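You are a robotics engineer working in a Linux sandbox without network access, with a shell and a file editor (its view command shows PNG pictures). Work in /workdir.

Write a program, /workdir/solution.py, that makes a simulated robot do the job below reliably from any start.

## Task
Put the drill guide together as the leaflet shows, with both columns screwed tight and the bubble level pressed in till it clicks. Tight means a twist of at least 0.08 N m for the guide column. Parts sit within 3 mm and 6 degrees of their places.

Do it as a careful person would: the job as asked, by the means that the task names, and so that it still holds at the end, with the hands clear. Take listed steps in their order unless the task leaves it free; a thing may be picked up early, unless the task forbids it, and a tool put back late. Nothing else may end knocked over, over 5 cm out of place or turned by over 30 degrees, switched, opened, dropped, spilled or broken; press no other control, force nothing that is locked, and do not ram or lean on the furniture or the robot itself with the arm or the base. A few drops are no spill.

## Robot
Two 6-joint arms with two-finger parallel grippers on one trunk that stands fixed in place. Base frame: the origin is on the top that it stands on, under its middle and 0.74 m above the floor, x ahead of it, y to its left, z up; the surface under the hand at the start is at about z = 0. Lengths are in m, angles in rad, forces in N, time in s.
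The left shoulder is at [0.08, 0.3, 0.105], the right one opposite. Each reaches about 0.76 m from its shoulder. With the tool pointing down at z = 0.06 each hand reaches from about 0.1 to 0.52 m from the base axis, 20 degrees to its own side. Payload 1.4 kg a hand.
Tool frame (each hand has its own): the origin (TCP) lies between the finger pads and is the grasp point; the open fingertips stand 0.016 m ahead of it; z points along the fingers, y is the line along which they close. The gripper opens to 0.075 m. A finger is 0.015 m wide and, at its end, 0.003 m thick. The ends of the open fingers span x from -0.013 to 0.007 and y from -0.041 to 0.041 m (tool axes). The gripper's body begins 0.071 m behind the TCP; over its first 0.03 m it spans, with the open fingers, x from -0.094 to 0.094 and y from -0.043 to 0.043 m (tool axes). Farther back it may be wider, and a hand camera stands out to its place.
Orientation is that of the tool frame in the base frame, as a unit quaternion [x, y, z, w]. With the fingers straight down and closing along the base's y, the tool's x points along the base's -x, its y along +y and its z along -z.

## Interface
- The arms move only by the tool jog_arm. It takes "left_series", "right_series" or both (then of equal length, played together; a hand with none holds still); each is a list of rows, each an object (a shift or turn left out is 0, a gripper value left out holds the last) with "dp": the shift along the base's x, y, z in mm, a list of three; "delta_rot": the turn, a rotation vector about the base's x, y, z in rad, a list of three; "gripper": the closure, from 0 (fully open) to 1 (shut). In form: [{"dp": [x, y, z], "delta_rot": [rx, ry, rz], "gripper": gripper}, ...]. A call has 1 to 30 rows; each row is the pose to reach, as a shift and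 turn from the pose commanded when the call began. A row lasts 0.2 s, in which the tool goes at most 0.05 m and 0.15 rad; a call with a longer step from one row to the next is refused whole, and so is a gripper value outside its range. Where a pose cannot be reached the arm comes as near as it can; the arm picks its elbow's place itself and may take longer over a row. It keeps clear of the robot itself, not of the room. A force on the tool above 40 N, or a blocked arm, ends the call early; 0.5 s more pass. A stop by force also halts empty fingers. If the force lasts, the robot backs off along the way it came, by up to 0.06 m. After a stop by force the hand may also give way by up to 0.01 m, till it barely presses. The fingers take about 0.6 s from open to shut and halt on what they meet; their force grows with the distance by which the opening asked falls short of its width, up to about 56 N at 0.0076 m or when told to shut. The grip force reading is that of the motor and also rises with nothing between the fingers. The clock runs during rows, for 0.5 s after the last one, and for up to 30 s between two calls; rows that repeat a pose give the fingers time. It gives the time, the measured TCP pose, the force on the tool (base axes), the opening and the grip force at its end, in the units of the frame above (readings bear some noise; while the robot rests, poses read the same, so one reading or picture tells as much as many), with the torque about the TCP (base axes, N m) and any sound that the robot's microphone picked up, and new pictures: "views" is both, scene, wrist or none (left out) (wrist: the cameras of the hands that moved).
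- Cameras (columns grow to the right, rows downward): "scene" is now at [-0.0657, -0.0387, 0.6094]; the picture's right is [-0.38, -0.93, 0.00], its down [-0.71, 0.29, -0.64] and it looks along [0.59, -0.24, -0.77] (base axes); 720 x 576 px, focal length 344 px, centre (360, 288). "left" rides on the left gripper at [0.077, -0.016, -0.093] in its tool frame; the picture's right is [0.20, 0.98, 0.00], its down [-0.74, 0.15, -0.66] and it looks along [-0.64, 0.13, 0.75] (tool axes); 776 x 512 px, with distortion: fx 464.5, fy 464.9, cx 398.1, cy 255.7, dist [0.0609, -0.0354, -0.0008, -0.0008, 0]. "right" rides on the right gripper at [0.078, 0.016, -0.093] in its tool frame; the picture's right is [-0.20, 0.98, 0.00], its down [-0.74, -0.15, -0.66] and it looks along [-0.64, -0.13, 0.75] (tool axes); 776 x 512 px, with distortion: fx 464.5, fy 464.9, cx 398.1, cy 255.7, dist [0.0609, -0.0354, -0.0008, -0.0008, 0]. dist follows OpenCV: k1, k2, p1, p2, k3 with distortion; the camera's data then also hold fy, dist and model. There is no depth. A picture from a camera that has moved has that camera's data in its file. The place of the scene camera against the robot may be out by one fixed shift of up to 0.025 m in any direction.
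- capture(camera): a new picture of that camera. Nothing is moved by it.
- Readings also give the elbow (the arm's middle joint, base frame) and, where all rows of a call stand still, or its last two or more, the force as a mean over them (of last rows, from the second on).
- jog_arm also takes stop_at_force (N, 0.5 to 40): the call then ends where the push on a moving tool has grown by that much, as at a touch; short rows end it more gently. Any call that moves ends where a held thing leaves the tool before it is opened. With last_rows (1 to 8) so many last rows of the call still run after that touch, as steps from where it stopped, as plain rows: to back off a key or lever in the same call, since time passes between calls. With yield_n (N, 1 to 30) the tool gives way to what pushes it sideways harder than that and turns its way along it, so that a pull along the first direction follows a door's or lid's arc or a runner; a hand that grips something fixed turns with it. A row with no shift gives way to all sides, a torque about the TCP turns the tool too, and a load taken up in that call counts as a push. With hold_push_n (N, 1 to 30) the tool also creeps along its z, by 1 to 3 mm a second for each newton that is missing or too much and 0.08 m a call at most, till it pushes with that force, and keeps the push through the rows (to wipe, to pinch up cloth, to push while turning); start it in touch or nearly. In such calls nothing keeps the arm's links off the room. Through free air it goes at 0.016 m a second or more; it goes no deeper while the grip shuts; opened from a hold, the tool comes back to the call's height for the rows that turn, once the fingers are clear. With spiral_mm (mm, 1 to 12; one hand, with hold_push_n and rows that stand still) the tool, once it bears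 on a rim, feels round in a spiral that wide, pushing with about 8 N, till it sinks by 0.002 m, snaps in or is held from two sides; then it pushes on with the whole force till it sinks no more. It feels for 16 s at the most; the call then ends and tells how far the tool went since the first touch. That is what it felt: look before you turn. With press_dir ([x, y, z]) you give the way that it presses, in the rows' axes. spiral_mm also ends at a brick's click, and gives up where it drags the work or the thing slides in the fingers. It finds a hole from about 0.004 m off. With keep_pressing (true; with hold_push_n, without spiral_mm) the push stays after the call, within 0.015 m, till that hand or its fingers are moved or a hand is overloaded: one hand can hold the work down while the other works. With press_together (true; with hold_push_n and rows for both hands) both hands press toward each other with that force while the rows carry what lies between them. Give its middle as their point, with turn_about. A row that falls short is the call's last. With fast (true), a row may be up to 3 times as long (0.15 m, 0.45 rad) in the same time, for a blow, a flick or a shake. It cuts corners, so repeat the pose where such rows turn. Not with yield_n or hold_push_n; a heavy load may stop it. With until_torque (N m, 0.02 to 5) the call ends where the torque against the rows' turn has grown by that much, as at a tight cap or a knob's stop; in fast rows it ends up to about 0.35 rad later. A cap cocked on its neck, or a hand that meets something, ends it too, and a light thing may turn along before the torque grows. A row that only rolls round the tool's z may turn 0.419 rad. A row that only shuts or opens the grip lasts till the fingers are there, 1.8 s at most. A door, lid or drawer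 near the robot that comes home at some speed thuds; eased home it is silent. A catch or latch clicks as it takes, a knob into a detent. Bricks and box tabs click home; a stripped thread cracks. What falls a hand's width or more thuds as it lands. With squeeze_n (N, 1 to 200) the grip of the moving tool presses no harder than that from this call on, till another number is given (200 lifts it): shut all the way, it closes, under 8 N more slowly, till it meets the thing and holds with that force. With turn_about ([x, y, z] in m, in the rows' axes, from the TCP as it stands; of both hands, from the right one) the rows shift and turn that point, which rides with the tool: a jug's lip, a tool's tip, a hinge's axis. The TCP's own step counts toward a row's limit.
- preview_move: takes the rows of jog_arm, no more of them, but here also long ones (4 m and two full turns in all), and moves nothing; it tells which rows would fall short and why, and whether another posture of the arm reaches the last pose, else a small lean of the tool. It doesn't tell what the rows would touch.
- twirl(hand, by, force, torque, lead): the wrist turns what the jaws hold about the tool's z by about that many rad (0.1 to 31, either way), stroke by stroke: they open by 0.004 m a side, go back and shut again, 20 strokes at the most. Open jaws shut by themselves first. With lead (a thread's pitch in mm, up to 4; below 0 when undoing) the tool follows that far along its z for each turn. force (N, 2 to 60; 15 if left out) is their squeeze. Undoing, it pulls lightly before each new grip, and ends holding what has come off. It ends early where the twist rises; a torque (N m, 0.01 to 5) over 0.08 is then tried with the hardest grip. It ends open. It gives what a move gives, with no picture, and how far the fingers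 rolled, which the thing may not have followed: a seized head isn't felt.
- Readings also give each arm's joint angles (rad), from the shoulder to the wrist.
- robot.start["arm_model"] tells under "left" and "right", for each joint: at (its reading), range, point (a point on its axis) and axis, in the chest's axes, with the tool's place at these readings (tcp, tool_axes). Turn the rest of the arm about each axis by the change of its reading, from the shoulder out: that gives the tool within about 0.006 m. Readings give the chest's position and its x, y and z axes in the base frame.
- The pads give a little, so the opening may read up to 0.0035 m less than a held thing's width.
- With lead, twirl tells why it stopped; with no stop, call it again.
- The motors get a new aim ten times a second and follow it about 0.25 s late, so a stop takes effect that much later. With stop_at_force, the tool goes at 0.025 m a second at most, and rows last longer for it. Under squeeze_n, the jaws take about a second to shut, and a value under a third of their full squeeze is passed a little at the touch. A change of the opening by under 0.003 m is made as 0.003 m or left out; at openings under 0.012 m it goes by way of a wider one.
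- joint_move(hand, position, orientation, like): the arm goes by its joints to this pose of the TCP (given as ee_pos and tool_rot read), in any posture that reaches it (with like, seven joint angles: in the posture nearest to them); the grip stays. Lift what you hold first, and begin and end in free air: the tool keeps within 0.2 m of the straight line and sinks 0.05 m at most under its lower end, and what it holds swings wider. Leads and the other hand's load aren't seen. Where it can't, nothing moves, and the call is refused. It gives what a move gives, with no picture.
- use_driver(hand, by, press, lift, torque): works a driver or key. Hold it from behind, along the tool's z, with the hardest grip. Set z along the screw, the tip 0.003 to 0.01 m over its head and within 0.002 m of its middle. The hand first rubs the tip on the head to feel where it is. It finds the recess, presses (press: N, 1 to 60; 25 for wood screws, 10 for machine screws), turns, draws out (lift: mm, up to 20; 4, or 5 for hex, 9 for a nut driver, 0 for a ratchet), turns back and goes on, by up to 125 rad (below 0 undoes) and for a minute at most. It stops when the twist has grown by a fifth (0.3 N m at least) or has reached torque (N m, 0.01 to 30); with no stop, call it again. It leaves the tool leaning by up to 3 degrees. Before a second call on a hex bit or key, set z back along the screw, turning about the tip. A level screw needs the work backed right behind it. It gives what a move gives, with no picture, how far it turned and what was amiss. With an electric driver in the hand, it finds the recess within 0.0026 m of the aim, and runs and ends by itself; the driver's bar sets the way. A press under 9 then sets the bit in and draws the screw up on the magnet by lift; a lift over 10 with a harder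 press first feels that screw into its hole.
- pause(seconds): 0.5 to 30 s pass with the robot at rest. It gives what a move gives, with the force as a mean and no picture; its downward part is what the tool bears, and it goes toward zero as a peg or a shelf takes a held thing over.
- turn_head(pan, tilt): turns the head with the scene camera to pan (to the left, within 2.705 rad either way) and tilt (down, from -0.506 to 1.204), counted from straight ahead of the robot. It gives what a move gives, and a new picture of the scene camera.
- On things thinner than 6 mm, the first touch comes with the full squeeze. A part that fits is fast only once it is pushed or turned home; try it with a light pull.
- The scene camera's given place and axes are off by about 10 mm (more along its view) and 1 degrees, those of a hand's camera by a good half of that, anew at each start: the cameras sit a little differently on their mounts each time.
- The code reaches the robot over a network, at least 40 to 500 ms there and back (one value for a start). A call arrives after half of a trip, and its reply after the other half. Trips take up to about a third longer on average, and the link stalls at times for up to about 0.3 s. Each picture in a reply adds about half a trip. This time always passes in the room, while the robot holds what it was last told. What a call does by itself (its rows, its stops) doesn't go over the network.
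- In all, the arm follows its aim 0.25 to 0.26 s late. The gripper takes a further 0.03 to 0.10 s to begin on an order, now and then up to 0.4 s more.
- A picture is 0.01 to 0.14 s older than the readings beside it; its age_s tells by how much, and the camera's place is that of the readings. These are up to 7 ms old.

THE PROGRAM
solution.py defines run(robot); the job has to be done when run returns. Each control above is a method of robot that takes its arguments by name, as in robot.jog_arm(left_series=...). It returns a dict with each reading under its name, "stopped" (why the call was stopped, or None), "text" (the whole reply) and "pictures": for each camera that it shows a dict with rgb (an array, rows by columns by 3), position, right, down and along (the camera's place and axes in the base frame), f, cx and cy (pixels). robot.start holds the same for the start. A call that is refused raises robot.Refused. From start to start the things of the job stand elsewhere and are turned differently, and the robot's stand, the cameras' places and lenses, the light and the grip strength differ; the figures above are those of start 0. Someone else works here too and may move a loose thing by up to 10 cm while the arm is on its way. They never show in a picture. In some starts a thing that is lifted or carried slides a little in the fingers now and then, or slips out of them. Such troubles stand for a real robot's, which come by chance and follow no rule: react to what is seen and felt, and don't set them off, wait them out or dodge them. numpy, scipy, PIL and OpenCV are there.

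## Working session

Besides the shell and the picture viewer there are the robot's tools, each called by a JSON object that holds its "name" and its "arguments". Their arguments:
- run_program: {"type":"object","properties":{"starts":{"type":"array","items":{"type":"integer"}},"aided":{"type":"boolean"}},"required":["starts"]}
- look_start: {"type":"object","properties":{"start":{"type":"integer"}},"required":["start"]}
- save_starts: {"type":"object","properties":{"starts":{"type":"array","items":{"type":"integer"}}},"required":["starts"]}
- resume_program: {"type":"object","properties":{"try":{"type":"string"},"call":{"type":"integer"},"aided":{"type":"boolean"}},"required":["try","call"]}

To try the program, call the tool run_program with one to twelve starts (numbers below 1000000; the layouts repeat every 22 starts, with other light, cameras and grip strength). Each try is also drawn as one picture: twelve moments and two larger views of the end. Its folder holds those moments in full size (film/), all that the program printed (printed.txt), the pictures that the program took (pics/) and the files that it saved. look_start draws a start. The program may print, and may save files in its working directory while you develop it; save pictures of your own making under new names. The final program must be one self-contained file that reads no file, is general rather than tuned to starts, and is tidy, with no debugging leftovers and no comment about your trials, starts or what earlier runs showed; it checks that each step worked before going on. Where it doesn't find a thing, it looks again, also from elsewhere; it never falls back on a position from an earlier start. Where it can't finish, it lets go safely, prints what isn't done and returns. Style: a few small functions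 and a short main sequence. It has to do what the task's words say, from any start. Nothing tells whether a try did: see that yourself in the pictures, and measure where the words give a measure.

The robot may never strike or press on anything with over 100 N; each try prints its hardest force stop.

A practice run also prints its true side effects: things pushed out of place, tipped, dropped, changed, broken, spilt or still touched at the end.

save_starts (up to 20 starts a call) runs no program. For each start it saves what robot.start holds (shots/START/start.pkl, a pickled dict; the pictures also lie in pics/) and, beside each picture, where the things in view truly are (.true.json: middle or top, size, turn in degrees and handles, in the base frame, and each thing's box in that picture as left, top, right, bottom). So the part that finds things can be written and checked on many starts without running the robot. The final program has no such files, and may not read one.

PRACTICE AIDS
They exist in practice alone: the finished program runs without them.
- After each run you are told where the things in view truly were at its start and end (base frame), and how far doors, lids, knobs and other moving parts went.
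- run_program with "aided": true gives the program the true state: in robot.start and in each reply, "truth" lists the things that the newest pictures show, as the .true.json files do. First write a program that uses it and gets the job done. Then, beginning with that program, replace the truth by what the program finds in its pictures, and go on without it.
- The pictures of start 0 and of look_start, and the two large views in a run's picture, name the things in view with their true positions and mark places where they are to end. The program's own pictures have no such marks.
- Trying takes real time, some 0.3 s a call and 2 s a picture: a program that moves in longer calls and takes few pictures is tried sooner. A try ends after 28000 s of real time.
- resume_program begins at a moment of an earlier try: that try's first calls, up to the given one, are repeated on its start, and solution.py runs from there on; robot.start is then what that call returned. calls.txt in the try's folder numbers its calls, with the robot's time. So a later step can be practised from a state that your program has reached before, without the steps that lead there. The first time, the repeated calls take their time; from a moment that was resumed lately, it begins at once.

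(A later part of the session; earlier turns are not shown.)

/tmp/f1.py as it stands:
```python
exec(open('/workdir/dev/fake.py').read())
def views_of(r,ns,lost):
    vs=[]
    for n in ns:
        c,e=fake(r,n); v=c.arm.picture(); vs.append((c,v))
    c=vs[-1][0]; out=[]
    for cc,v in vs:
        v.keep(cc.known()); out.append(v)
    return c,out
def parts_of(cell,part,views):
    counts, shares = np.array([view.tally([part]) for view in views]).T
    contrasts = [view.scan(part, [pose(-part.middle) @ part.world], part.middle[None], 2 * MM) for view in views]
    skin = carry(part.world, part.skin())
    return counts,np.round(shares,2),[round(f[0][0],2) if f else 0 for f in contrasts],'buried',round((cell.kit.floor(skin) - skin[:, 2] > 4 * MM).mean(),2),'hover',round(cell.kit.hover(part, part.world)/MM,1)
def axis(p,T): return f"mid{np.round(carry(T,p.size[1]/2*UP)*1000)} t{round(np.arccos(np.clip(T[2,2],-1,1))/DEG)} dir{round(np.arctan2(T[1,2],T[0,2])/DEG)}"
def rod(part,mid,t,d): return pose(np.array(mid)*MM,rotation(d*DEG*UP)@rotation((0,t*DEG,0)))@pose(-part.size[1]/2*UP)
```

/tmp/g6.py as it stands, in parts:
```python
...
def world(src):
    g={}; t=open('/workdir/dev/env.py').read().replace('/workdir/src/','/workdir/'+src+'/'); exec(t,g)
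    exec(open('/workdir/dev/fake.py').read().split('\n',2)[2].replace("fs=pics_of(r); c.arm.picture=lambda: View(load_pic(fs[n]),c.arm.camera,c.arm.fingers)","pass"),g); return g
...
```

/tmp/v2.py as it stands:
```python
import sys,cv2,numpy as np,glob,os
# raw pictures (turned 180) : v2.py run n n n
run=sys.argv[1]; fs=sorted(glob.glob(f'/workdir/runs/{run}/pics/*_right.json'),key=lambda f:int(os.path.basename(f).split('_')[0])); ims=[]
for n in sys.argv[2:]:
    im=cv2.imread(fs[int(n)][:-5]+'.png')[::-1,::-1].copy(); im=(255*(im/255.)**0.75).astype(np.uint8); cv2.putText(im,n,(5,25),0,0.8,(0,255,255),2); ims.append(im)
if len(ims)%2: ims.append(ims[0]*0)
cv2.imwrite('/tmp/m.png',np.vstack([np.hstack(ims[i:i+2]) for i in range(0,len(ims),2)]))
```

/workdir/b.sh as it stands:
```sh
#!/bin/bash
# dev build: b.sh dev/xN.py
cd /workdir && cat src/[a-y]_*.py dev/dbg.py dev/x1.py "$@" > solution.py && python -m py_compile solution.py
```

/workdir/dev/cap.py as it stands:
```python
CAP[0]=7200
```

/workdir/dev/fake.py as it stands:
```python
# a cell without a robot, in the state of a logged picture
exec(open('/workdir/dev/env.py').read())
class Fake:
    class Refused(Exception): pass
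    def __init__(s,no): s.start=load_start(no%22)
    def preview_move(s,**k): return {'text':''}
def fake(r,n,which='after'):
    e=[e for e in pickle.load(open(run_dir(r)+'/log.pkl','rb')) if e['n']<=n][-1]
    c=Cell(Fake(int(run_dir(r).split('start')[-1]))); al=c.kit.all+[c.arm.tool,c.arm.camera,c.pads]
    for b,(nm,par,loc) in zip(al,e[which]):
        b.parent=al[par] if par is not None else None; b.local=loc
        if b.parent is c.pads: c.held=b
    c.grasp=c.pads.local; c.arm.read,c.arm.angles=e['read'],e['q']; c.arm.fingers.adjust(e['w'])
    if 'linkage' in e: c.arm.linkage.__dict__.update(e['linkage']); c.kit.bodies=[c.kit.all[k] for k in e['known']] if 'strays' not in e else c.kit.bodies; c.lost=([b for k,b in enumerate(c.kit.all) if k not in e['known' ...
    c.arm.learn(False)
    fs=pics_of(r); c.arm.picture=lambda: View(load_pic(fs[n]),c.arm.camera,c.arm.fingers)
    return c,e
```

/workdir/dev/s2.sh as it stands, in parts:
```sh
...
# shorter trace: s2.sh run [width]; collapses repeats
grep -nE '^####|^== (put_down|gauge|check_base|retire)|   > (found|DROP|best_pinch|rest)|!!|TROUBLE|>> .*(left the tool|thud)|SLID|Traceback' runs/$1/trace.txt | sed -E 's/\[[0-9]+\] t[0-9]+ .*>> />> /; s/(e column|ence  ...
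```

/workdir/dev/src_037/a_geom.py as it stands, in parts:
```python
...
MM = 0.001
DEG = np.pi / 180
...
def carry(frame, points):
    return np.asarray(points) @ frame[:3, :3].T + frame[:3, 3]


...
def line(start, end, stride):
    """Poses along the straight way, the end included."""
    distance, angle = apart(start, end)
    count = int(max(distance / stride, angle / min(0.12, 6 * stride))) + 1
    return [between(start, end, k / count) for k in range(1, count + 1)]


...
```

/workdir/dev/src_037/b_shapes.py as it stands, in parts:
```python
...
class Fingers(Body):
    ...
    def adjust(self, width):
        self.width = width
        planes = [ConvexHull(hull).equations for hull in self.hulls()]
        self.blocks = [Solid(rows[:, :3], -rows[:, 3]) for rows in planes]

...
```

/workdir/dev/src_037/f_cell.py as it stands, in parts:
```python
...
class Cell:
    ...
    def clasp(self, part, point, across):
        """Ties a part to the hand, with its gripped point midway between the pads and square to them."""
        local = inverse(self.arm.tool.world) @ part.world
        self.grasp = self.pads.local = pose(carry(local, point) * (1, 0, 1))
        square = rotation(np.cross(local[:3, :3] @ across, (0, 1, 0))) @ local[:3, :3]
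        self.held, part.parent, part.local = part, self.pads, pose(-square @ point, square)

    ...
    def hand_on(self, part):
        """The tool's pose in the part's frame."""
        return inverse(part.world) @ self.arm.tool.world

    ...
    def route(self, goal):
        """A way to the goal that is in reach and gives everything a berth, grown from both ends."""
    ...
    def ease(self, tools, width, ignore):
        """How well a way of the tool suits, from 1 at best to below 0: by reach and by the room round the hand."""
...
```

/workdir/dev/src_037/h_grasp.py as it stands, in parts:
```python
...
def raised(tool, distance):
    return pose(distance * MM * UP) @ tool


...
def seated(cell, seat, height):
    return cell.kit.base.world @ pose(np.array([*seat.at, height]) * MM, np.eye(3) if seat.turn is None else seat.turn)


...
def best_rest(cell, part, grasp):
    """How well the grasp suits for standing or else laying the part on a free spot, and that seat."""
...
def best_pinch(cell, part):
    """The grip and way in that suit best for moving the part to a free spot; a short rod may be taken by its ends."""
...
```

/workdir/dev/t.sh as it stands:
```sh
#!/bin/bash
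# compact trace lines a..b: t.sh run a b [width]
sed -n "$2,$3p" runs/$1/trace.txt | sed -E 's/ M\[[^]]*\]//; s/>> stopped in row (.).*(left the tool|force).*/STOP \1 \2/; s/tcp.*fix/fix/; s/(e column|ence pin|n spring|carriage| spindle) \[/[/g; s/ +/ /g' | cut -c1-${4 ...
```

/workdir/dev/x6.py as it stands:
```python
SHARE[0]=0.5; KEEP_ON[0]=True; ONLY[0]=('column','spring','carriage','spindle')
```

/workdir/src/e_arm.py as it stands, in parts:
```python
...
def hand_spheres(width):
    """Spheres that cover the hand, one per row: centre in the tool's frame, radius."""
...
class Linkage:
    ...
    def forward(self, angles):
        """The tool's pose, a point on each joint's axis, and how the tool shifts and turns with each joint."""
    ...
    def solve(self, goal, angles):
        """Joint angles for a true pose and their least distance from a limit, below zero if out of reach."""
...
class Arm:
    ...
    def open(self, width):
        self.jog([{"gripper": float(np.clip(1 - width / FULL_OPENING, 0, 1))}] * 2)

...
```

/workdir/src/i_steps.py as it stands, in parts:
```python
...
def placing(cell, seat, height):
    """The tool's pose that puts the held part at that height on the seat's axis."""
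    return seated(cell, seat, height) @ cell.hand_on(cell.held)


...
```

```bash
cd /workdir; cat > /tmp/g7.py <<'E'
exec(open('/tmp/f1.py').read())
import time
from scipy.spatial.distance import cdist
def room(L,q,S):
    T,p,_=L.forward(q); body=np.r_[np.linspace((0,0,0,.04),(0,0,0.3,.04),10),np.linspace((*p[0][:2],0,.046),(*p[1],.046),4),np.linspace((*p[1],.024),(*p[2],.024),16)]
    return (cdist(carry(T,S[:,:3]),body[:,:3])-S[:,3:]-body[:,3]).min()
def go(c,goal):
    m=9
    for w in c.route(goal):
        for T in line(c.arm.tool.world,w,0.008):
            c.arm.angles=c.arm.linkage.solve(T,c.arm.angles)[0]; m=min(m,room(c.arm.linkage,c.arm.angles,hand_spheres(c.arm.fingers.width)))
        c.arm.tool.local=w
    return round(m*1000)
for r,n in (('037_start112',186),('037_start114',83),('037_start114',110),('037_start114',129)):
    c,e=fake(r,n); c.lost=None; p=[b for b in c.kit.parts['column'] if b.stray][-1] if r.endswith('114') else c.kit.parts['column'][1]; t=time.time()
    print(r,n,axis(p,p.world),end=' ')
    try:
        grip,way=best_pinch(c,p); T=p.world@way; print('at',grip.point[2],'tilt',round(np.arccos(-T[2][2,2])/DEG),'az',round(np.arctan2(T[2][1,2],T[2][0,2])/DEG),'ease',round(c.ease(list(T),0.028,[p]),2),end=' ')
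        c.arm.fingers.adjust(0.028); print('room',go(c,T[0]),end=' '); c.arm.tool.local=T[2]; c.arm.angles=c.arm.linkage.solve(T[2],c.arm.angles)[0]; print(round(1000*room(c.arm.linkage,c.arm.angles,hand_spheres(.028))),end=' ')
        c.clasp(p,np.array(grip.point)*MM,way[2][:3,1]); c.arm.tool.local=raised(T[2],50)
        e,seat=best_rest(c,p,c.hand_on(p)); print('rest',round(e,2),axis(p,seated(c,seat,seat.rest)),'room',go(c,placing(c,seat,seat.mouth+28)),end=' ')
    except Trouble as x: print('!!',x,end=' ')
    print(round(time.time()-t))
E
python3 /tmp/g7.py
```

```text
037_start112 186 mid[ 34. -39.   7.] t90 dir-135 at 125 tilt 35 az 45 ease -0.04 room 29 29 rest 1.0 mid[ 360. -235.   87.] t0 dir-35 room 32 16
037_start114 83 mid[ 180. -122.   21.] t89 dir-143 at 85 tilt 49 az 37 ease 0.38 room -4 28 rest 1.0 mid[ 364. -245.   87.] t0 dir-38 room 24 24
037_start114 110 mid[ 211. -176.   25.] t86 dir-144 at 125 tilt 33 az -23 ease 0.42 room -1 -9 rest -0.8 mid[ 364. -245.   20.] t90 dir-125 room 5 11
037_start114 129 mid[ 199. -250.   23.] t101 dir-117 at 65 tilt 47 az 74 ease 0.8 room 3 11 rest 1.0 mid[ 364. -245.   87.] t0 dir-24 room 5 24
```

```bash
cd /workdir; ./b.sh dev/x2.py dev/x6.py dev/cap.py && echo built; rm -rf runs/036*/pics runs/036*/v*.jpg.bak
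```

```text
built
```

{"name": "run_program", "arguments": {"starts": [104,112,114,116,117,118,119,120], "aided": true}}

```text
start 104: the program ran to its end; ended at 1556 s after 816 calls; force stops 0; side effects: none; picture: runs/039_start104/film.png
truly, at the start (base frame, m): drill guide base middle [0.403, -0.115, 0.033], turned -1.0 degrees; guide bushing middle [0.187, -0.205, 0.026], turned -1.0 degrees; fence pin middle [0.239, -0.206, 0.033], turned -1.0 degrees; fence pin middle [0.285, -0.206, 0.033], turned -1.0 degrees; return spring middle [0.215, -0.141, 0.047], turned -1.0 degrees; return spring middle [0.28, -0.142, 0.047], turned -1.0 degrees; guide carriage middle [0.583, -0.159, 0.024], turned -1.0 degrees; drill spindle middle [0.603, -0.079, 0.079], turned -1.0 degrees; bubble level middle [0.542, -0.215, 0.02], turned -1.0 degrees; guide column middle [0.179, -0.078, 0.087], turned -1.0 degrees; guide column middle [0.254, -0.079, 0.087], turned -1.0 degrees; drill guide leaflet middle [0.434, 0.166, 0.133], turned 4.0 degrees; drill guide parts board middle [0.403, -0.145, 0.013], turned -1.0 degrees; bit stand middle [0.604, -0.08, 0.043], turned -1.0 degrees
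truly, at the end (base frame, m): drill guide base middle [0.404, -0.116, 0.033], turned -1.0 degrees; guide bushing middle [0.404, -0.116, 0.041], turned -71.0 degrees; fence pin middle [0.38, -0.079, 0.049], turned -11.0 degrees; fence pin middle [0.428, -0.08, 0.049], turned -11.0 degrees; return spring middle [0.356, -0.115, 0.077], turned -8.0 degrees; return spring middle [0.451, -0.117, 0.077], turned -6.0 degrees; guide carriage middle [0.404, -0.116, 0.124], turned -1.0 degrees; drill spindle middle [0.403, -0.117, 0.109], turned 13.0 degrees; bubble level middle [0.403, -0.15, 0.044], turned -11.0 degrees; guide column middle [0.356, -0.115, 0.117], turned -140.0 degrees; guide column middle [0.452, -0.116, 0.117], turned -10.0 degrees; drill guide leaflet middle [0.434, 0.166, 0.133], turned 4.0 degrees; drill guide parts board middle [0.403, -0.146, 0.013], turned -1.0 degrees; bit stand middle [0.604, -0.08, 0.043], turned 0.0 degrees
real 3245 cpu 600 pics 278

start 112: the program ran to its end; ended at 3655 s after 949 calls; force stops 0; side effects: guide column0 is still touched; picture: runs/039_start112/film.png
truly, at the start (base frame, m): drill guide base middle [0.405, -0.112, 0.033], turned 0.0 degrees; guide bushing middle [0.19, -0.204, 0.026], turned 0.0 degrees; fence pin middle [0.242, -0.204, 0.033], turned 0.0 degrees; fence pin middle [0.288, -0.204, 0.033], turned 0.0 degrees; return spring middle [0.217, -0.14, 0.047], turned 0.0 degrees; return spring middle [0.282, -0.14, 0.047], turned 0.0 degrees; guide carriage middle [0.585, -0.153, 0.024], turned 0.0 degrees; drill spindle middle [0.604, -0.073, 0.079], turned 0.0 degrees; bubble level middle [0.545, -0.21, 0.02], turned 0.0 degrees; guide column middle [0.179, -0.077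, 0.087], turned 0.0 degrees; guide column middle [0.254, -0.077, 0.087], turned 0.0 degrees; drill guide leaflet middle [0.505, 0.168, 0.133], turned 18.0 degrees; drill guide parts board middle [0.405, -0.142, 0.013], turned 0.0 degrees; bit stand middle [0.604, -0.073, 0.043], turned 0.0 degrees
truly, at the end (base frame, m): drill guide base middle [0.405, -0.112, 0.033], turned 0.0 degrees; guide bushing middle [0.405, -0.113, 0.041], turned -10.0 degrees; fence pin middle [0.381, -0.077, 0.049], turned -10.0 degrees; fence pin middle [0.428, -0.076, 0.049], turned -10.0 degrees; return spring middle [0.217, -0.14, 0.047], turned -2.0 degrees; return spring middle [0.282, -0.14, 0.047], turned 0.0 degrees; guide carriage middle [0.49, -0.216, 0.024], turned 0.0 degrees; drill spindle middle [0.604, -0.073, 0.079], turned 0.0 degrees; bubble level middle [0.405, -0.146, 0.044], turned 0.0 degrees; guide column middle [0.357, -0.112, 0.12], turned -66.0 degrees; guide column middle [0.453, -0.112, 0.117], turned -99.0 degrees; drill guide parts board middle [0.405, -0.142, 0.013], turned 0.0 degrees; drill guide leaflet middle [0.505, 0.168, 0.133], turned 18.0 degrees; bit stand middle [0.605, -0.073, 0.043], turned 0.0 degrees
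line 1604, in stroke
    arm.move(*swing(80 - sweep), **options)
    ~~~~~~~~^^^^^^^^^^^^^^^^^^^^^^^^^^^^^^^
  File "solution.py", line 725, in move
    if not self.jog(rows + rows[-1:], **options):
           ~~~~~~~~^^^^^^^^^^^^^^^^^^^^^^^^^^^^^
  File "solution.py", line 680, in jog
    self.take(self.robot.jog_arm(right_series=rows, **options))
              ~~~~~~~~~~~~~~~~~~^^^^^^^^^^^^^^^^^^^^^^^^^^^^^^
  File "solution.py", line 1682, in call
    if time.time()-T0>CAP[0]: raise RuntimeError('time cap')
                              ^^^^^^^^^^^^^^^^^^^^^^^^^^^^^^
RuntimeError: time cap

real 7202 cpu 2967 pics 354

start 114: the program ran to its end; ended at 1735 s after 538 calls; force stops 0; side effects: none; picture: runs/039_start114/film.png
truly, at the start (base frame, m): drill guide base middle [0.403, -0.122, 0.033], turned -1.0 degrees; guide bushing middle [0.185, -0.208, 0.026], turned -1.0 degrees; fence pin middle [0.237, -0.209, 0.033], turned -1.0 degrees; fence pin middle [0.283, -0.211, 0.033], turned -1.0 degrees; return spring middle [0.214, -0.145, 0.047], turned -1.0 degrees; return spring middle [0.279, -0.146, 0.047], turned -1.0 degrees; guide carriage middle [0.582, -0.168, 0.024], turned -1.0 degrees; drill spindle middle [0.603, -0.088, 0.079], turned -1.0 degrees; bubble level middle [0.54, -0.223, 0.02], turned -1.0 degrees; guide column middle [0.179, -0.081, 0.087], turned -1.0 degrees; guide column middle [0.254, -0.083, 0.087], turned -1.0 degrees; drill guide leaflet middle [0.442, 0.156, 0.133], turned 4.0 degrees; drill guide parts board middle [0.402, -0.152, 0.013], turned -1.0 degrees; bit stand middle [0.604, -0.089, 0.043], turned -1.0 degrees
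truly, at the end (base frame, m): drill guide base middle [0.403, -0.122, 0.033], turned -2.0 degrees; guide bushing middle [0.402, -0.122, 0.041], turned -64.0 degrees; fence pin middle [0.38, -0.085, 0.049], turned -9.0 degrees; fence pin middle [0.428, -0.086, 0.049], turned 7.0 degrees; return spring middle [0.214, -0.145, 0.047], turned -2.0 degrees; return spring middle [0.279, -0.146, 0.047], turned -2.0 degrees; guide carriage middle [0.49, -0.228, 0.024], turned -2.0 degrees; drill spindle middle [0.604, -0.088, 0.079], turned -2.0 degrees; bubble level middle [0.402, -0.156, 0.044], turned 8.0 degrees; guide column middle [0.128, -0.15, 0.014], turned 164.0 degrees; guide column middle [0.451, -0.123, 0.117], turned -22.0 degrees; drill guide leaflet middle [0.442, 0.156, 0.133], turned 4.0 degrees; drill guide parts board middle [0.402, -0.152, 0.013], turned -2.0 degrees; bit stand middle [0.604, -0.089, 0.043], turned -2.0 degrees
column : the column was not found
real 4302 cpu 1266 pics 187

start 116: the program ran to its end; ended at 1402 s after 785 calls; force stops 0; side effects: none; picture: runs/039_start116/film.png
truly, at the start (base frame, m): drill guide base middle [0.406, -0.114, 0.033], turned 0.0 degrees; guide bushing middle [0.191, -0.206, 0.026], turned 0.0 degrees; fence pin middle [0.243, -0.206, 0.033], turned 0.0 degrees; fence pin middle [0.289, -0.206, 0.033], turned 0.0 degrees; return spring middle [0.218, -0.142, 0.047], turned 0.0 degrees; return spring middle [0.283, -0.142, 0.047], turned 0.0 degrees; guide carriage middle [0.586, -0.156, 0.024], turned 0.0 degrees; drill spindle middle [0.606, -0.075, 0.079], turned 0.0 degrees; bubble level middle [0.546, -0.212, 0.02], turned 0.0 degrees; guide column middle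 [0.181, -0.079, 0.087], turned 0.0 degrees; guide column middle [0.256, -0.079, 0.087], turned 0.0 degrees; drill guide parts board middle [0.406, -0.144, 0.013], turned 0.0 degrees; drill guide leaflet middle [0.475, 0.163, 0.133], turned -5.0 degrees; bit stand middle [0.606, -0.076, 0.043], turned 0.0 degrees
truly, at the end (base frame, m): drill guide base middle [0.406, -0.114, 0.033], turned 0.0 degrees; guide bushing middle [0.406, -0.114, 0.041], turned -60.0 degrees; fence pin middle [0.382, -0.078, 0.049], turned -10.0 degrees; fence pin middle [0.43, -0.078, 0.049], turned -11.0 degrees; return spring middle [0.358, -0.115, 0.077], turned -155.0 degrees; return spring middle [0.453, -0.115, 0.077], turned -17.0 degrees; guide carriage middle [0.406, -0.114, 0.124], turned 0.0 degrees; drill spindle middle [0.406, -0.114, 0.109], turned -10.0 degrees; bubble level middle [0.406, -0.148, 0.044], turned 10.0 degrees; guide column middle [0.358, -0.114, 0.117], turned -6.0 degrees; guide column middle [0.454, -0.114, 0.117], turned -26.0 degrees; drill guide parts board middle [0.406, -0.144, 0.013], turned 0.0 degrees; drill guide leaflet middle [0.475, 0.163, 0.133], turned -5.0 degrees; bit stand middle [0.606, -0.076, 0.043], turned 0.0 degrees
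real 2868 cpu 393 pics 267

start 117: the program ran to its end; ended at 1325 s after 766 calls; force stops 0; side effects: none; picture: runs/039_start117/film.png
truly, at the start (base frame, m): drill guide base middle [0.406, -0.095, 0.033], turned 2.0 degrees; guide bushing middle [0.194, -0.192, 0.026], turned 2.0 degrees; fence pin middle [0.246, -0.191, 0.033], turned 2.0 degrees; fence pin middle [0.292, -0.19, 0.033], turned 2.0 degrees; return spring middle [0.219, -0.128, 0.047], turned 2.0 degrees; return spring middle [0.284, -0.126, 0.047], turned 2.0 degrees; guide carriage middle [0.587, -0.132, 0.024], turned 2.0 degrees; drill spindle middle [0.605, -0.051, 0.079], turned 2.0 degrees; bubble level middle [0.549, -0.189, 0.02], turned 2.0 degrees; guide column middle [0.181, -0.066, 0.087], turned 2.0 degrees; guide column middle [0.255, -0.064, 0.087], turned 2.0 degrees; drill guide leaflet middle [0.446, 0.172, 0.133], turned 6.0 degrees; drill guide parts board middle [0.407, -0.125, 0.013], turned 2.0 degrees; bit stand middle [0.605, -0.051, 0.043], turned 2.0 degrees
truly, at the end (base frame, m): drill guide base middle [0.407, -0.095, 0.033], turned 1.0 degrees; guide bushing middle [0.407, -0.095, 0.041], turned -12.0 degrees; fence pin middle [0.382, -0.059, 0.049], turned 3.0 degrees; fence pin middle [0.43, -0.058, 0.049], turned 2.0 degrees; return spring middle [0.358, -0.096, 0.077], turned -17.0 degrees; return spring middle [0.455, -0.094, 0.077], turned -9.0 degrees; guide carriage middle [0.407, -0.095, 0.124], turned 1.0 degrees; drill spindle middle [0.406, -0.095, 0.109], turned 33.0 degrees; bubble level middle [0.407, -0.129, 0.044], turned 1.0 degrees; guide column middle [0.359, -0.096, 0.117], turned 2.0 degrees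; guide column middle [0.455, -0.094, 0.117], turned -25.0 degrees; drill guide leaflet middle [0.446, 0.172, 0.133], turned 6.0 degrees; drill guide parts board middle [0.407, -0.125, 0.013], turned 1.0 degrees; bit stand middle [0.605, -0.052, 0.043], turned 1.0 degrees
real 2776 cpu 399 pics 261

start 118: the program ran to its end; ended at 1775 s after 541 calls; force stops 0; side effects: none; picture: runs/039_start118/film.png
truly, at the start (base frame, m): drill guide base middle [0.404, -0.096, 0.033], turned -4.0 degrees; guide bushing middle [0.183, -0.172, 0.026], turned -4.0 degrees; fence pin middle [0.235, -0.176, 0.033], turned -4.0 degrees; fence pin middle [0.281, -0.179, 0.033], turned -4.0 degrees; return spring middle [0.215, -0.11, 0.047], turned -4.0 degrees; return spring middle [0.28, -0.115, 0.047], turned -4.0 degrees; guide carriage middle [0.581, -0.151, 0.024], turned -4.0 degrees; drill spindle middle [0.607, -0.072, 0.079], turned -4.0 degrees; bubble level middle [0.537, -0.204, 0.02], turned -4.0 degrees; guide column middle [0.183, -0.045, 0.087], turned -4.0 degrees; guide column middle [0.257, -0.05, 0.087], turned -4.0 degrees; drill guide leaflet middle [0.508, 0.154, 0.133], turned 10.0 degrees; drill guide parts board middle [0.402, -0.126, 0.013], turned -4.0 degrees; bit stand middle [0.607, -0.073, 0.043], turned -4.0 degrees
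truly, at the end (base frame, m): drill guide base middle [0.405, -0.096, 0.033], turned -4.0 degrees; guide bushing middle [0.405, -0.095, 0.041], turned -74.0 degrees; fence pin middle [0.383, -0.058, 0.049], turned -13.0 degrees; fence pin middle [0.431, -0.061, 0.049], turned -15.0 degrees; return spring middle [0.215, -0.11, 0.047], turned -4.0 degrees; return spring middle [0.28, -0.115, 0.047], turned -4.0 degrees; guide carriage middle [0.481, -0.206, 0.024], turned -4.0 degrees; drill spindle middle [0.607, -0.072, 0.079], turned -4.0 degrees; bubble level middle [0.402, -0.13, 0.044], turned -15.0 degrees; guide column middle [0.17, -0.09, 0.081], turned -17.0 degrees; guide column middle [0.453, -0.099, 0.117], turned -12.0 degrees; drill guide leaflet middle [0.508, 0.154, 0.133], turned 10.0 degrees; drill guide parts board middle [0.402, -0.126, 0.013], turned -4.0 degrees; bit stand middle [0.607, -0.073, 0.043], turned -4.0 degrees
column : the column was not found
real 4164 cpu 1205 pics 204

start 119: the program ran to its end; ended at 2080 s after 580 calls; force stops 0; side effects: none; picture: runs/039_start119/film.png
truly, at the start (base frame, m): drill guide base middle [0.405, -0.109, 0.033], turned -1.0 degrees; guide bushing middle [0.188, -0.196, 0.026], turned -1.0 degrees; fence pin middle [0.24, -0.197, 0.033], turned -1.0 degrees; fence pin middle [0.286, -0.198, 0.033], turned -1.0 degrees; return spring middle [0.216, -0.133, 0.047], turned -1.0 degrees; return spring middle [0.281, -0.134, 0.047], turned -1.0 degrees; guide carriage middle [0.584, -0.155, 0.024], turned -1.0 degrees; drill spindle middle [0.605, -0.074, 0.079], turned -1.0 degrees; bubble level middle [0.543, -0.21, 0.02], turned -1.0 degrees; guide column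 middle [0.181, -0.069, 0.087], turned -1.0 degrees; guide column middle [0.256, -0.071, 0.087], turned -1.0 degrees; drill guide leaflet middle [0.491, 0.137, 0.133], turned 4.0 degrees; drill guide parts board middle [0.404, -0.139, 0.013], turned -1.0 degrees; bit stand middle [0.606, -0.075, 0.043], turned -1.0 degrees
truly, at the end (base frame, m): drill guide base middle [0.405, -0.109, 0.033], turned -1.0 degrees; guide bushing middle [0.405, -0.109, 0.041], turned -72.0 degrees; fence pin middle [0.382, -0.073, 0.049], turned -12.0 degrees; fence pin middle [0.43, -0.074, 0.049], turned -11.0 degrees; return spring middle [0.217, -0.133, 0.047], turned -1.0 degrees; return spring middle [0.282, -0.134, 0.047], turned -1.0 degrees; guide carriage middle [0.49, -0.215, 0.024], turned -1.0 degrees; drill spindle middle [0.606, -0.074, 0.079], turned -1.0 degrees; bubble level middle [0.405, -0.143, 0.044], turned -2.0 degrees; guide column middle [0.035, -0.042, 0.008], turned 137.0 degrees; guide column middle [0.453, -0.11, 0.117], turned -18.0 degrees; drill guide leaflet middle [0.491, 0.137, 0.133], turned 4.0 degrees; drill guide parts board middle [0.405, -0.139, 0.013], turned -1.0 degrees; bit stand middle [0.606, -0.075, 0.043], turned -1.0 degrees
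column : the column was not found
real 4772 cpu 1673 pics 211

start 120: the program ran to its end; ended at 2645 s after 1298 calls; force stops 0; side effects: none; picture: runs/039_start120/film.png
truly, at the start (base frame, m): drill guide base middle [0.416, -0.114, 0.033], turned -3.0 degrees; guide bushing middle [0.197, -0.195, 0.026], turned -3.0 degrees; fence pin middle [0.249, -0.198, 0.033], turned -3.0 degrees; fence pin middle [0.295, -0.2, 0.033], turned -3.0 degrees; return spring middle [0.227, -0.133, 0.047], turned -3.0 degrees; return spring middle [0.292, -0.136, 0.047], turned -3.0 degrees; guide carriage middle [0.594, -0.164, 0.024], turned -3.0 degrees; drill spindle middle [0.617, -0.085, 0.079], turned -3.0 degrees; bubble level middle [0.551, -0.218, 0.02], turned -3.0 degrees; guide column middle [0.193, -0.068, 0.087], turned -3.0 degrees; guide column middle [0.268, -0.072, 0.087], turned -3.0 degrees; drill guide parts board middle [0.415, -0.144, 0.013], turned -3.0 degrees; drill guide leaflet middle [0.484, 0.119, 0.133], turned 1.0 degrees; bit stand middle [0.618, -0.085, 0.043], turned -3.0 degrees
truly, at the end (base frame, m): drill guide base middle [0.417, -0.115, 0.033], turned -3.0 degrees; guide bushing middle [0.417, -0.115, 0.041], turned -12.0 degrees; fence pin middle [0.395, -0.078, 0.049], turned -12.0 degrees; fence pin middle [0.443, -0.08, 0.049], turned 60.0 degrees; return spring middle [0.37, -0.112, 0.077], turned -1.0 degrees; return spring middle [0.464, -0.117, 0.077], turned 118.0 degrees; guide carriage middle [0.417, -0.115, 0.124], turned -3.0 degrees; drill spindle middle [0.417, -0.115, 0.109], turned 97.0 degrees; bubble level middle [0.416, -0.148, 0.044], turned -3.0 degrees; guide column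 middle [0.369, -0.112, 0.117], turned -9.0 degrees; guide column middle [0.465, -0.117, 0.117], turned -8.0 degrees; drill guide parts board middle [0.416, -0.144, 0.013], turned -3.0 degrees; drill guide leaflet middle [0.484, 0.119, 0.133], turned 1.0 degrees; bit stand middle [0.619, -0.086, 0.043], turned -3.0 degrees
real 5284 cpu 1376 pics 496
```

```bash
cd /workdir; cp dev/final_a.py solution.py; for s in 112 114 118 119; do echo == $s; grep -nE '^#### step col|^== (put_down|retire|find)|   > (found|DROP|best_|rest|polish)|!!|TROUBLE' runs/039_start$s/trace.txt | sed -E 's/ +/ /g; s/ \| .*//' | cut -c1-100 | awk '/DROP/{p=1} p' | tail -48; done
```

```text
== 112
825: > found mid[ 135. -140. 6.] t92 dir-97 TRUE e column [ 136. -143. 8.] y173.0 t90
831: > best_grasp none
834: > best_pinch at 45 az 83 lean 90 tool tilt 10 cpu 8.5
845: !! pick the hand was held up on its way to the column
850:== find column
866: > polish 0.55 mid[ 135. -140. 6.] t88 dir83
879: > polish 0.49 mid[ 135. -140. 8.] t90 dir-99
892: > polish 0.44 mid[418. -71. 81.] t111 dir170
902: > polish 0.56 mid[ 132. -146. 7.] t86 dir-94
918: > polish 0.52 mid[ 597. -370. 9.] t86 dir-180
931: > found mid[ 132. -146. 7.] t86 dir-94 TRUE e column [ 136. -143. 8.] y173.0 t90
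937: > best_grasp none
939: > best_pinch at 65 az 86 lean 90 tool tilt 4 cpu 9.7
946: !! pick the column is not where it should be
951:== find column
967: > polish 0.55 mid[ 135. -140. 6.] t88 dir83
980: > polish 0.57 mid[ 134. -140. 8.] t90 dir83
993: > polish 0.43 mid[399. -71. 76.] t110 dir171
1003: > polish 0.28 mid[ 399. -438. 74.] t1 dir21
1013: > polish 0.48 mid[391. -70. 71.] t69 dir-11
1026: > polish 0.46 mid[ 535. -437. 73.] t15 dir2
1039: > found mid[ 134. -140. 8.] t90 dir-97 TRUE e column [ 136. -143. 8.] y173.0 t90
1045: > best_grasp none
1050: > best_pinch at 65 az 83 lean 90 tool tilt 10 cpu 9.0
1060: !! pick the hand was held up on its way to the column
1065:== find column
1082: > polish 0.54 mid[ 135. -140. 5.] t88 dir83
1095: > polish 0.57 mid[ 134. -140. 8.] t90 dir83
1108: > polish 0.44 mid[399. -69. 74.] t110 dir171
1118: > polish 0.55 mid[ 133. -143. 8.] t89 dir-97
1134: > polish 0.42 mid[ 531. -432. 75.] t8 dir16
1144: > found mid[ 134. -140. 8.] t90 dir-97 TRUE e column [ 136. -143. 8.] y173.0 t90
1150: > best_grasp none
1155: > best_pinch at 105 az 83 lean 110 tool tilt 20 cpu 12.9
1170:== put_down column
1171: > rest -1.1 mid[ 339. -234. 20.] t90 dir-156
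1210: !! put_down the column is not where it should be
1214:== find column
1224: > polish 0.7 mid[ 342. -239. 20.] t90 dir26
1237: > polish 0.71 mid[ 342. -239. 20.] t90 dir26
1250: > polish 0.38 mid[ 341. -233. 16.] t91 dir-155
1260: > polish 0.74 mid[ 343. -239. 20.] t90 dir-154
1264: > found mid[ 343. -239. 20.] t90 dir-154 TRUE e column [ 346. -240. 20.] y117.0 t90
1266: > best_grasp none
1268: > best_pinch at 125 az 26 lean 55 tool tilt 40 cpu 18.6
1282:== put_down column
1283: > rest 1.0 mid[ 361. -234. 87.] t0 dir-108
1329: > best_grasp at 72.5 az 74 lean 22 tool tilt 22 cpu 1.1
== 114
354: > DROP mid[ 584. -167. 66.] t0 dir-1 w 0.0
359:== find carriage
369: > polish 0.94 mid[ 578. -168. 24.] t0 dir-1
370: > found mid[ 578. -168. 24.] t0 dir-1 TRUE carriage [ 576. -170. 24.] y-2.0 t0 cpu 16
373: > best_grasp at 17 az -1 lean 32 tool tilt 32 cpu 0.1
420:#### step column
423: > best_grasp at 72.5 az 79 lean 22 tool tilt 22 cpu 2.0
582:#### step column
585: > best_grasp at 72.5 az 79 lean 22 tool tilt 22 cpu 1.9
607: > DROP mid[180. -85. 167.] t1 dir-119 w 0.0
612:== find column
622: > polish 0.34 mid[ 214. -139. 84.] t16 dir98
638: > polish 0.68 mid[ 130. -154. 14.] t85 dir70
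650: > polish 0.69 mid[ 130. -154. 14.] t85 dir71
662: > polish 0.36 mid[ 460. -103. 116.] t7 dir14
672: > polish 0.31 mid[ 391. -389. 6.] t88 dir0
685: > polish 0.45 mid[ 539. -428. 68.] t13 dir17
698: !! find the column was not found
703:== find column
716: > polish 0.33 mid[ 221. -121. 85.] t17 dir90
733: > polish 0.63 mid[ 130. -154. 13.] t84 dir70
745: > polish 0.7 mid[ 130. -154. 14.] t85 dir70
757: > polish 0.37 mid[ 286. -144. 103.] t17 dir75
767: > polish 0.3 mid[ 337. -411. 13.] t91 dir-179
777: > polish 0.4 mid[447. -93. 124.] t5 dir-136
787: > polish 0.42 mid[ 523. -428. 71.] t15 dir16
797: !! find the column was not found
798:TROUBLE the column was not found
799:== retire
== 118
619: > DROP mid[229. -41. 136.] t1 dir-126 w 0.0
624:== find column
634: > polish 0.46 mid[412. -33. 51.] t109 dir160
654: > polish 0.31 mid[295. 18. 73.] t9 dir125
664: > polish 0.39 mid[388. -43. 74.] t108 dir159
677: > polish 0.47 mid[414. -34. 52.] t109 dir160
693: > polish 0.45 mid[ 530. -450. 73.] t14 dir11
706: > polish 0.42 mid[601. -94. 86.] t4 dir-24
707: !! find the column was not found
712:== find column
722: > polish 0.35 mid[411. -39. 89.] t9 dir152
739: > polish 0.3 mid[435. -50. 66.] t78 dir-13
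749: > polish 0.44 mid[410. -47. 60.] t104 dir166
762: > polish 0.47 mid[404. -27. 45.] t72 dir-19
778: > polish 0.49 mid[ 530. -448. 73.] t18 dir15
794: > polish 0.36 mid[ 627. -144. 91.] t7 dir-166
795: !! find the column was not found
796:TROUBLE the column was not found
797:== retire
== 119
285: > DROP mid[ 580. -162. 68.] t1 dir-4 w 0.0
290:== find carriage
300: > polish 0.94 mid[ 576. -164. 24.] t0 dir-3
301: > found mid[ 576. -164. 24.] t0 dir-3 TRUE carriage [ 579. -157. 24.] y-1.0 t0 cpu 16
304: > best_grasp at 17 az -4 lean 32 tool tilt 32 cpu 0.1
349:#### step column
352: > best_grasp at 72.5 az 76 lean 22 tool tilt 22 cpu 2.0
530:#### step column
533: > best_grasp at 72.5 az 76 lean 22 tool tilt 22 cpu 2.0
557: > DROP mid[224. -66. 154.] t1 dir-60 w 19.9
566:== find column
576: > polish 0.52 mid[388. -75. 75.] t95 dir174
589: > polish 0.37 mid[267. 30. 75.] t10 dir-116
599: > polish 0.36 mid[337. -30. 88.] t5 dir143
612: > polish 0.44 mid[382. -78. 74.] t95 dir174
622: > polish 0.37 mid[ 378. -386. 5.] t90 dir177
634: > polish 0.34 mid[351. -45. 86.] t8 dir-174
649: > polish 0.48 mid[ 506. -454. 71.] t16 dir-12
656: > found mid[388. -75. 75.] t95 dir174 TRUE e column [160. -96. 89.] y-16.0 t28
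662: > best_grasp none
664: > best_pinch at 65 az -4 lean 55 tool tilt 41 cpu 25.3
675: !! pick the column is not in the hand
680:== find column
697: > polish 0.48 mid[ 38. -25. 10.] t90 dir44
713: > polish 0.46 mid[396. -75. 72.] t95 dir174
726: > polish 0.4 mid[ 329. -390. 14.] t88 dir179
738: > polish 0.32 mid[344. -51. 88.] t5 dir-125
750: > polish 0.41 mid[547. -23. 37.] t108 dir152
760: > polish 0.53 mid[ 501. -455. 74.] t15 dir-18
767: !! find the column was not found
772:== find column
785: > polish 0.41 mid[398. -0. 80.] t6 dir-129
796: > polish 0.54 mid[ 30. -36. 16.] t92 dir-137
812: > polish 0.4 mid[430. 8. 34.] t105 dir116
822: > polish 0.26 mid[ 329. -399. 14.] t93 dir8
833: > polish 0.32 mid[346. -42. 87.] t8 dir146
848: > polish 0.52 mid[ 507. -462. 73.] t20 dir13
858: !! find the column was not found
859:TROUBLE the column was not found
860:== retire
```

```bash
cd /workdir; dev/t.sh 039_start118 596 636 130 | grep -v "route\|held" | cut -c1-130; dev/t.sh 039_start119 555 578 130 | grep "^ pic" | cut -c1-30; dev/t.sh 039_start112 834 846 260;  dev/t.sh 039_start112 1056 1060 260
```

```text
 [414] t740 n2 dp[0 0 0] dr[0. 0. 0.] g0.56 -> [ 441.5 -152. 147.8] F[-2.7 -1.1 -1.8] w32.4 gf0.0
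 [415] t742 n2 dp[-17.8 -5.2 -11.1] dr[ 0.3 0.2 -1.9] -> [ 422. -158.7 136.6] F[ 2.6 -0.1 1.1] w32.4 gf0.2
 [416] t743 n3 dp[-37.5 23.6 13.7] dr[-0.2 -0.5 2. ] -> [ 384.4 -133.5 151.3] F[2.4 1.1 1.2] w32.4 gf0.0
 [417] t746 n10 dp[-222.9 35.2 -9.2] dr[-4. 3. -7.2] -> [162.2 -97. 141.4] F[0.3 0.9 1.2] w32.4 gf0.0
 [418] t748 n2 dp[ 5.8 12.1 -19.6] dr[-0.7 -0.5 1.7] -> [167.4 -84.7 122.2] F[2.5 1.1 2. ] w32.4 gf0.0
 pic149 pick fix[ 1.5 -1.1 -0.7] boar74/0.70 base60/0.88 pin54/0.98 colu226/0.81 spri90/0.81 spri76/0.92
 [420] t751 n3 dp[ 3.2 20.7 -10.2] dr[ 0.6 -0.3 0.3] stop_at_force=25 -> [171.4 -64.4 113.1] F[ 0.1 -1.4 0. ] w32.4 gf0.1
 pic150 pick fix[ 0.8 0.3 -0.9] boar84/0.79 base55/0.84 colu160/0.89 spri41/0.71 spri53/0.89
 [422] t754 n3 dp[ 3.7 19.2 -10.5] dr[-0.2 0.2 -0.1] stop_at_force=25 -> [174.7 -45.2 100.5] F[ 0. -1.3 -0.4] w32.4 gf0.2
 pic151 pick fix[ 0.2 -0.2 -0.1] boar88/0.73 base32/0.88 colu148/0.95 spri28/0.86
 [424] t758 n4 dp[0 0 0] dr[0. 0. 0.] g1.00 squeeze_n=35 -> [174.8 -44.8 101. ] F[0.8 0.5 0.3] w15.2 gf33.7
 pic152 pick fix[-0. -0. 0.] boar87/0.74 base32/0.84 colu77/0.87 spri28/0.86
 column [-225.1 36.4 -0. ] r[ 0.1 0. -0.3] [183. -45. 87.] y-4.0 t0 | [453. -99. 117.] y-12.0 t0
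 [426] t760 n4 dp[ 0. 0. 25.] dr[ 0. 0. -0.] -> [174.3 -47. 123.4] F[ 0.9 0.5 -4.2] w15.2 gf33.9
== lift column
 [427] t762 n3 dp[ 0. 0.1 20. ] dr[ 0. -0. -0.] -> [174.8 -47.3 143.9] F[-0.2 -0.4 -2.8] w15.2 gf34.1
 pic153 lift fix[-0.6 0.5 -0. ] boar83/0.92 base48/0.79 colu76/0.82
 yaw 0.98 -10.0
 [429] t772 n5 dp[ 44.5 -11.9 4.1] dr[-0.1 -0.2 -2.6] -> [219.4 -55.9 150.1] F[-0.8 1.1 0.6] w0.0 gf0.6
 [430] t773 n3 dp[0 0 0] dr[0. 0. 0.] g1.00 -> [219.4 -55.9 150.1] F[ 0.6 -0.1 -0.2] w0.0 gf0.8
 > DROP mid[229. -41. 136.] t1 dir-126 w 0.0
== recover column [-48 0]
 [431] t775 n2 dp[0 0 0] dr[0. 0. 0.] g0.56 -> [220.3 -56.1 149.9] F[0.6 0.2 0.7] w33.1 gf0.0
 [432] t777 n5 dp[ -9.7 -34.1 18.6] dr[-0.1 -0.1 0. ] -> [211.6 -89.4 167.7] F[0.8 2.4 0.2] w33.1 gf0.0
 [433] t778 n2 dp[0 0 0] dr[0. 0. 0.] g0.20 -> [210.9 -89.9 167.9] F[-1.6 -0.9 -0.6] w60.1 gf0.0
== find column
 [434] t781 n4 dp[ 20.6 -51.2 -13.9] dr[-2.9 -0.4 10.9] -> [ 230.1 -142.1 157.8] F[1.3 0.4 1. ] w60.1 gf0.1
 pic154 find fix[-0.2 0.9 1.3] boar114/0.75 base199/0.79 bush72/1.00 pin54/0.98 pin54/1.00 leve69/0.74 colu35/0.83 spri104/0.98 sp
 [436] t814 n10 dp[95.2 35.4 26.8] dr[ 10.5 -4.7 -59.4] -> [ 325.2 -108.3 181.5] F[-1. -0.2 -0.5] w60.1 gf0.1
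 pic155 find fix[-2.4 1.1 0.7] boar98/0.93 base105/0.98 bush72/0.96 pin54/0.96 pin54/0.94 leve69/0.91 colu226/0.84 carr244/0.95 st
 [438] t819 n9 dp[ 77.9 -50. 0.5] dr[-2.1 -1. 49.2] -> [ 403.6 -157.9 181.7] F[-1.9 0. -0.6] w60.1 gf0.1
 pic156 find fix[-0.1 -0.7 0.5] boar26/1.00 base60/1.00 bush46/1.00 pin55/0.95 pin55/0.84 colu226/0.83 stan115/1.00 spin94/0.54
 > polish 0.46 mid[412. -33. 51.] t109 dir160
 [440] t834 n4 dp[53. 0.8 -0.2] dr[-0.2 0.5 -4.2] -> [ 458. -156.5 182.5] F[1.1 0.1 0.8] w60.1 gf0.1
 pic129 recover fix[-0.8 0.7 2
 pic130 find fix[ 0.8 -0. -0.5
 pic131 find fix[-2.6 0.8 0.2]
 pic132 find fix[ 0.4 -0.5 0.6
 > best_pinch at 45 az 83 lean 90 tool tilt 10 cpu 8.5
== pick column
 [560] t1789 n2 dp[0 0 0] dr[0. 0. 0.] g0.63 -> [ 408.4 -184.8 150.8] F[ 0.3 -1.1 -0.6] w27.0 gf0.1
 route [array([ 182., -146., 115.]), array([ 139., -109., 76.]), array([ 136., -111., 61.])] cpu 0.6
 [561] t1792 n11 dp[-226.4 34.8 -37.5] dr[-12.6 1.1 2.8] -> [ 182.5 -147.7 112.6] F[0.9 0.8 1.3] w27.0 gf0.1
 [562] t1794 n4 dp[-43.5 31.5 -38.4] dr[-5.3 -5.2 4.2] -> [ 137.9 -116.8 74.2] F[-0.1 0.6 1.5] w27.0 gf0.0
 [563] t1795 n2 dp[ -2.1 -2.1 -14.6] dr[-2.8 -1.9 -3.5] -> [ 135.8 -119.3 59.3] F[0.9 1.3 0.2] w27.0 gf0.1
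 pic199 pick fix[ 1.7 -2. 0.3] boar102/0.73 base49/0.82 colu86/0.84 spri28/0.82 spri104/0.87
 [565] t1797 n3 dp[ -2.5 1.4 -22. ] dr[-1.1 0.3 -1.6] stop_at_force=25 -> [ 134.9 -119.3 37.3] F[0.4 0.7 0.5] w27.0 gf0.0
 pic200 pick fix[-0.4 0.2 -0.1] boar108/0.71 base26/1.00 colu85/0.98 spri12/1.00 spri88/0.86
 [567] t1799 n3 dp[ -1.6 0.1 -20.9] dr[-0.6 0.2 -0.2] stop_at_force=25 -> [ 134.2 -120.6 22.5] F[-4.4 1.7 22.6] w26.9 gf0.1
 !! pick the hand was held up on its way to the column
== recover column [-48 0]
 pic258 pick fix[ 0.6 -2.1 1.3] boar169/0.82 base63/0.83 pin13/1.00 colu94/0.91 spri75/0.68 spri104/0.89
 [697] t2721 n3 dp[ -1.1 2.4 -21.3] dr[ 0.5 0.3 -0.7] stop_at_force=25 -> [ 130.9 -137.6 40.6] F[ 0.6 -1.5 1.1] w27.5 gf0.1
 pic259 pick fix[-0. -0.3 -0.1] boar144/0.83 base36/1.00 colu93/0.98 spri54/0.76 spri104/0.88
 [699] t2724 n4 dp[ -0.6 -1.1 -23.8] dr[-0.1 0.5 0. ] stop_at_force=25 -> [ 131. -138.7 23.5] F[-1.7 0.6 5. ] w27.5 gf0.1 STOP 4 force
 !! pick the hand was held up on its way to the column
```

```bash
cd /workdir; python3 /tmp/v2.py 039_start118 154 204; cp /tmp/m.png /tmp/m1.png; python3 /tmp/v2.py 039_start119 129 130; cp /tmp/m.png /tmp/m2.png; python3 /tmp/v2.py 039_start112 200 259;  python3 -c "
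import cv2,numpy as np
a=np.vstack([cv2.imread('/tmp/m1.png'),cv2.imread('/tmp/m2.png'),cv2.imread('/tmp/m.png')]); cv2.imwrite('/tmp/m.png',cv2.resize(a,None,fx=.75,fy=.75,interpolation=cv2.INTER_AREA))"; grep "^  pic1[5-9][0-9]" runs/039_start118/trace.txt | sed -n 5,40p | cut -c1-42 | tr '\n' ';'
```

```text
  pic154 find tcp[ 229.7 -130.7  155.1] of;  pic155 find tcp[ 323.  -104.6  177.5] of;  pic156 find tcp[ 398.5 -155.9  180.2] of;  pic157 find tcp[ 453.  -159.4  180.8] of;  pic158 find tcp[238.3 -39.8 112.6] off[ ;  pic159 find tcp[ 219.4 -178.4  122.8] of;  pic160 find tcp[ 140.5 -124.3  130.1] of;  pic161 find tcp[171.5 -24.5 148.7] off[ ;  pic162 find tcp[258.6 -47.7 149.8] off[ ;  pic163 find tcp[ 337.2 -192.2  182.8] of;  pic164 find tcp[ 352.  -101.7  149.3] of;  pic165 find tcp[ 359.2 -176.5  180.4] of;  pic166 find tcp[ 237.7 -282.8  119.5] of;  pic167 find tcp[ 403.6 -226.   120. ] of;  pic168 find tcp[ 325.7 -108.9  178.6] of;  pic169 find tcp[ 402.3 -161.6  183.3] of;  pic170 find tcp[ 453.9 -161.7  179.7] of;  pic171 find tcp[ 470.3 -212.1  177.5] of;  pic172 find tcp[ 458.9 -324.6  131.4] of;  pic173 find tcp[ 424.4 -489.8  149.3] of;  pic174 find tcp[ 423.  -487.1  147.8] of;  pic175 find tcp[ 444.9 -358.   185.6] of;  pic176 find tcp[ 532.5 -264.1  178.8] of;  pic177 find tcp[ 512.7 -152.5  179.9] of;  pic178 find tcp[ 446.8 -280.4  221.8] of;  pic179 find tcp[243.8 -55.9 115.1] off[ ;  pic180 find tcp[354.  -27.9 131.8] off[ ;  pic181 find tcp[371.8 -45.  128.7] off[ ;  pic182 find tcp[239.8 -37.9 119.7] off[ ;  pic183 find tcp[ 216.7 -174.4  119.9] of;  pic184 find tcp[ 140.7 -127.8  128. ] of;  pic185 find tcp[168.4 -28.5 151.1] off[ ;  pic186 find tcp[257.9 -49.7 151.1] off[ ;  pic187 find tcp[ 337.7 -191.7  182. ] of;  pic188 find tcp[358.6 -72.1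 148.5] off[ ;  pic189 find tcp[ 383.2 -172.   182.4] of;
```

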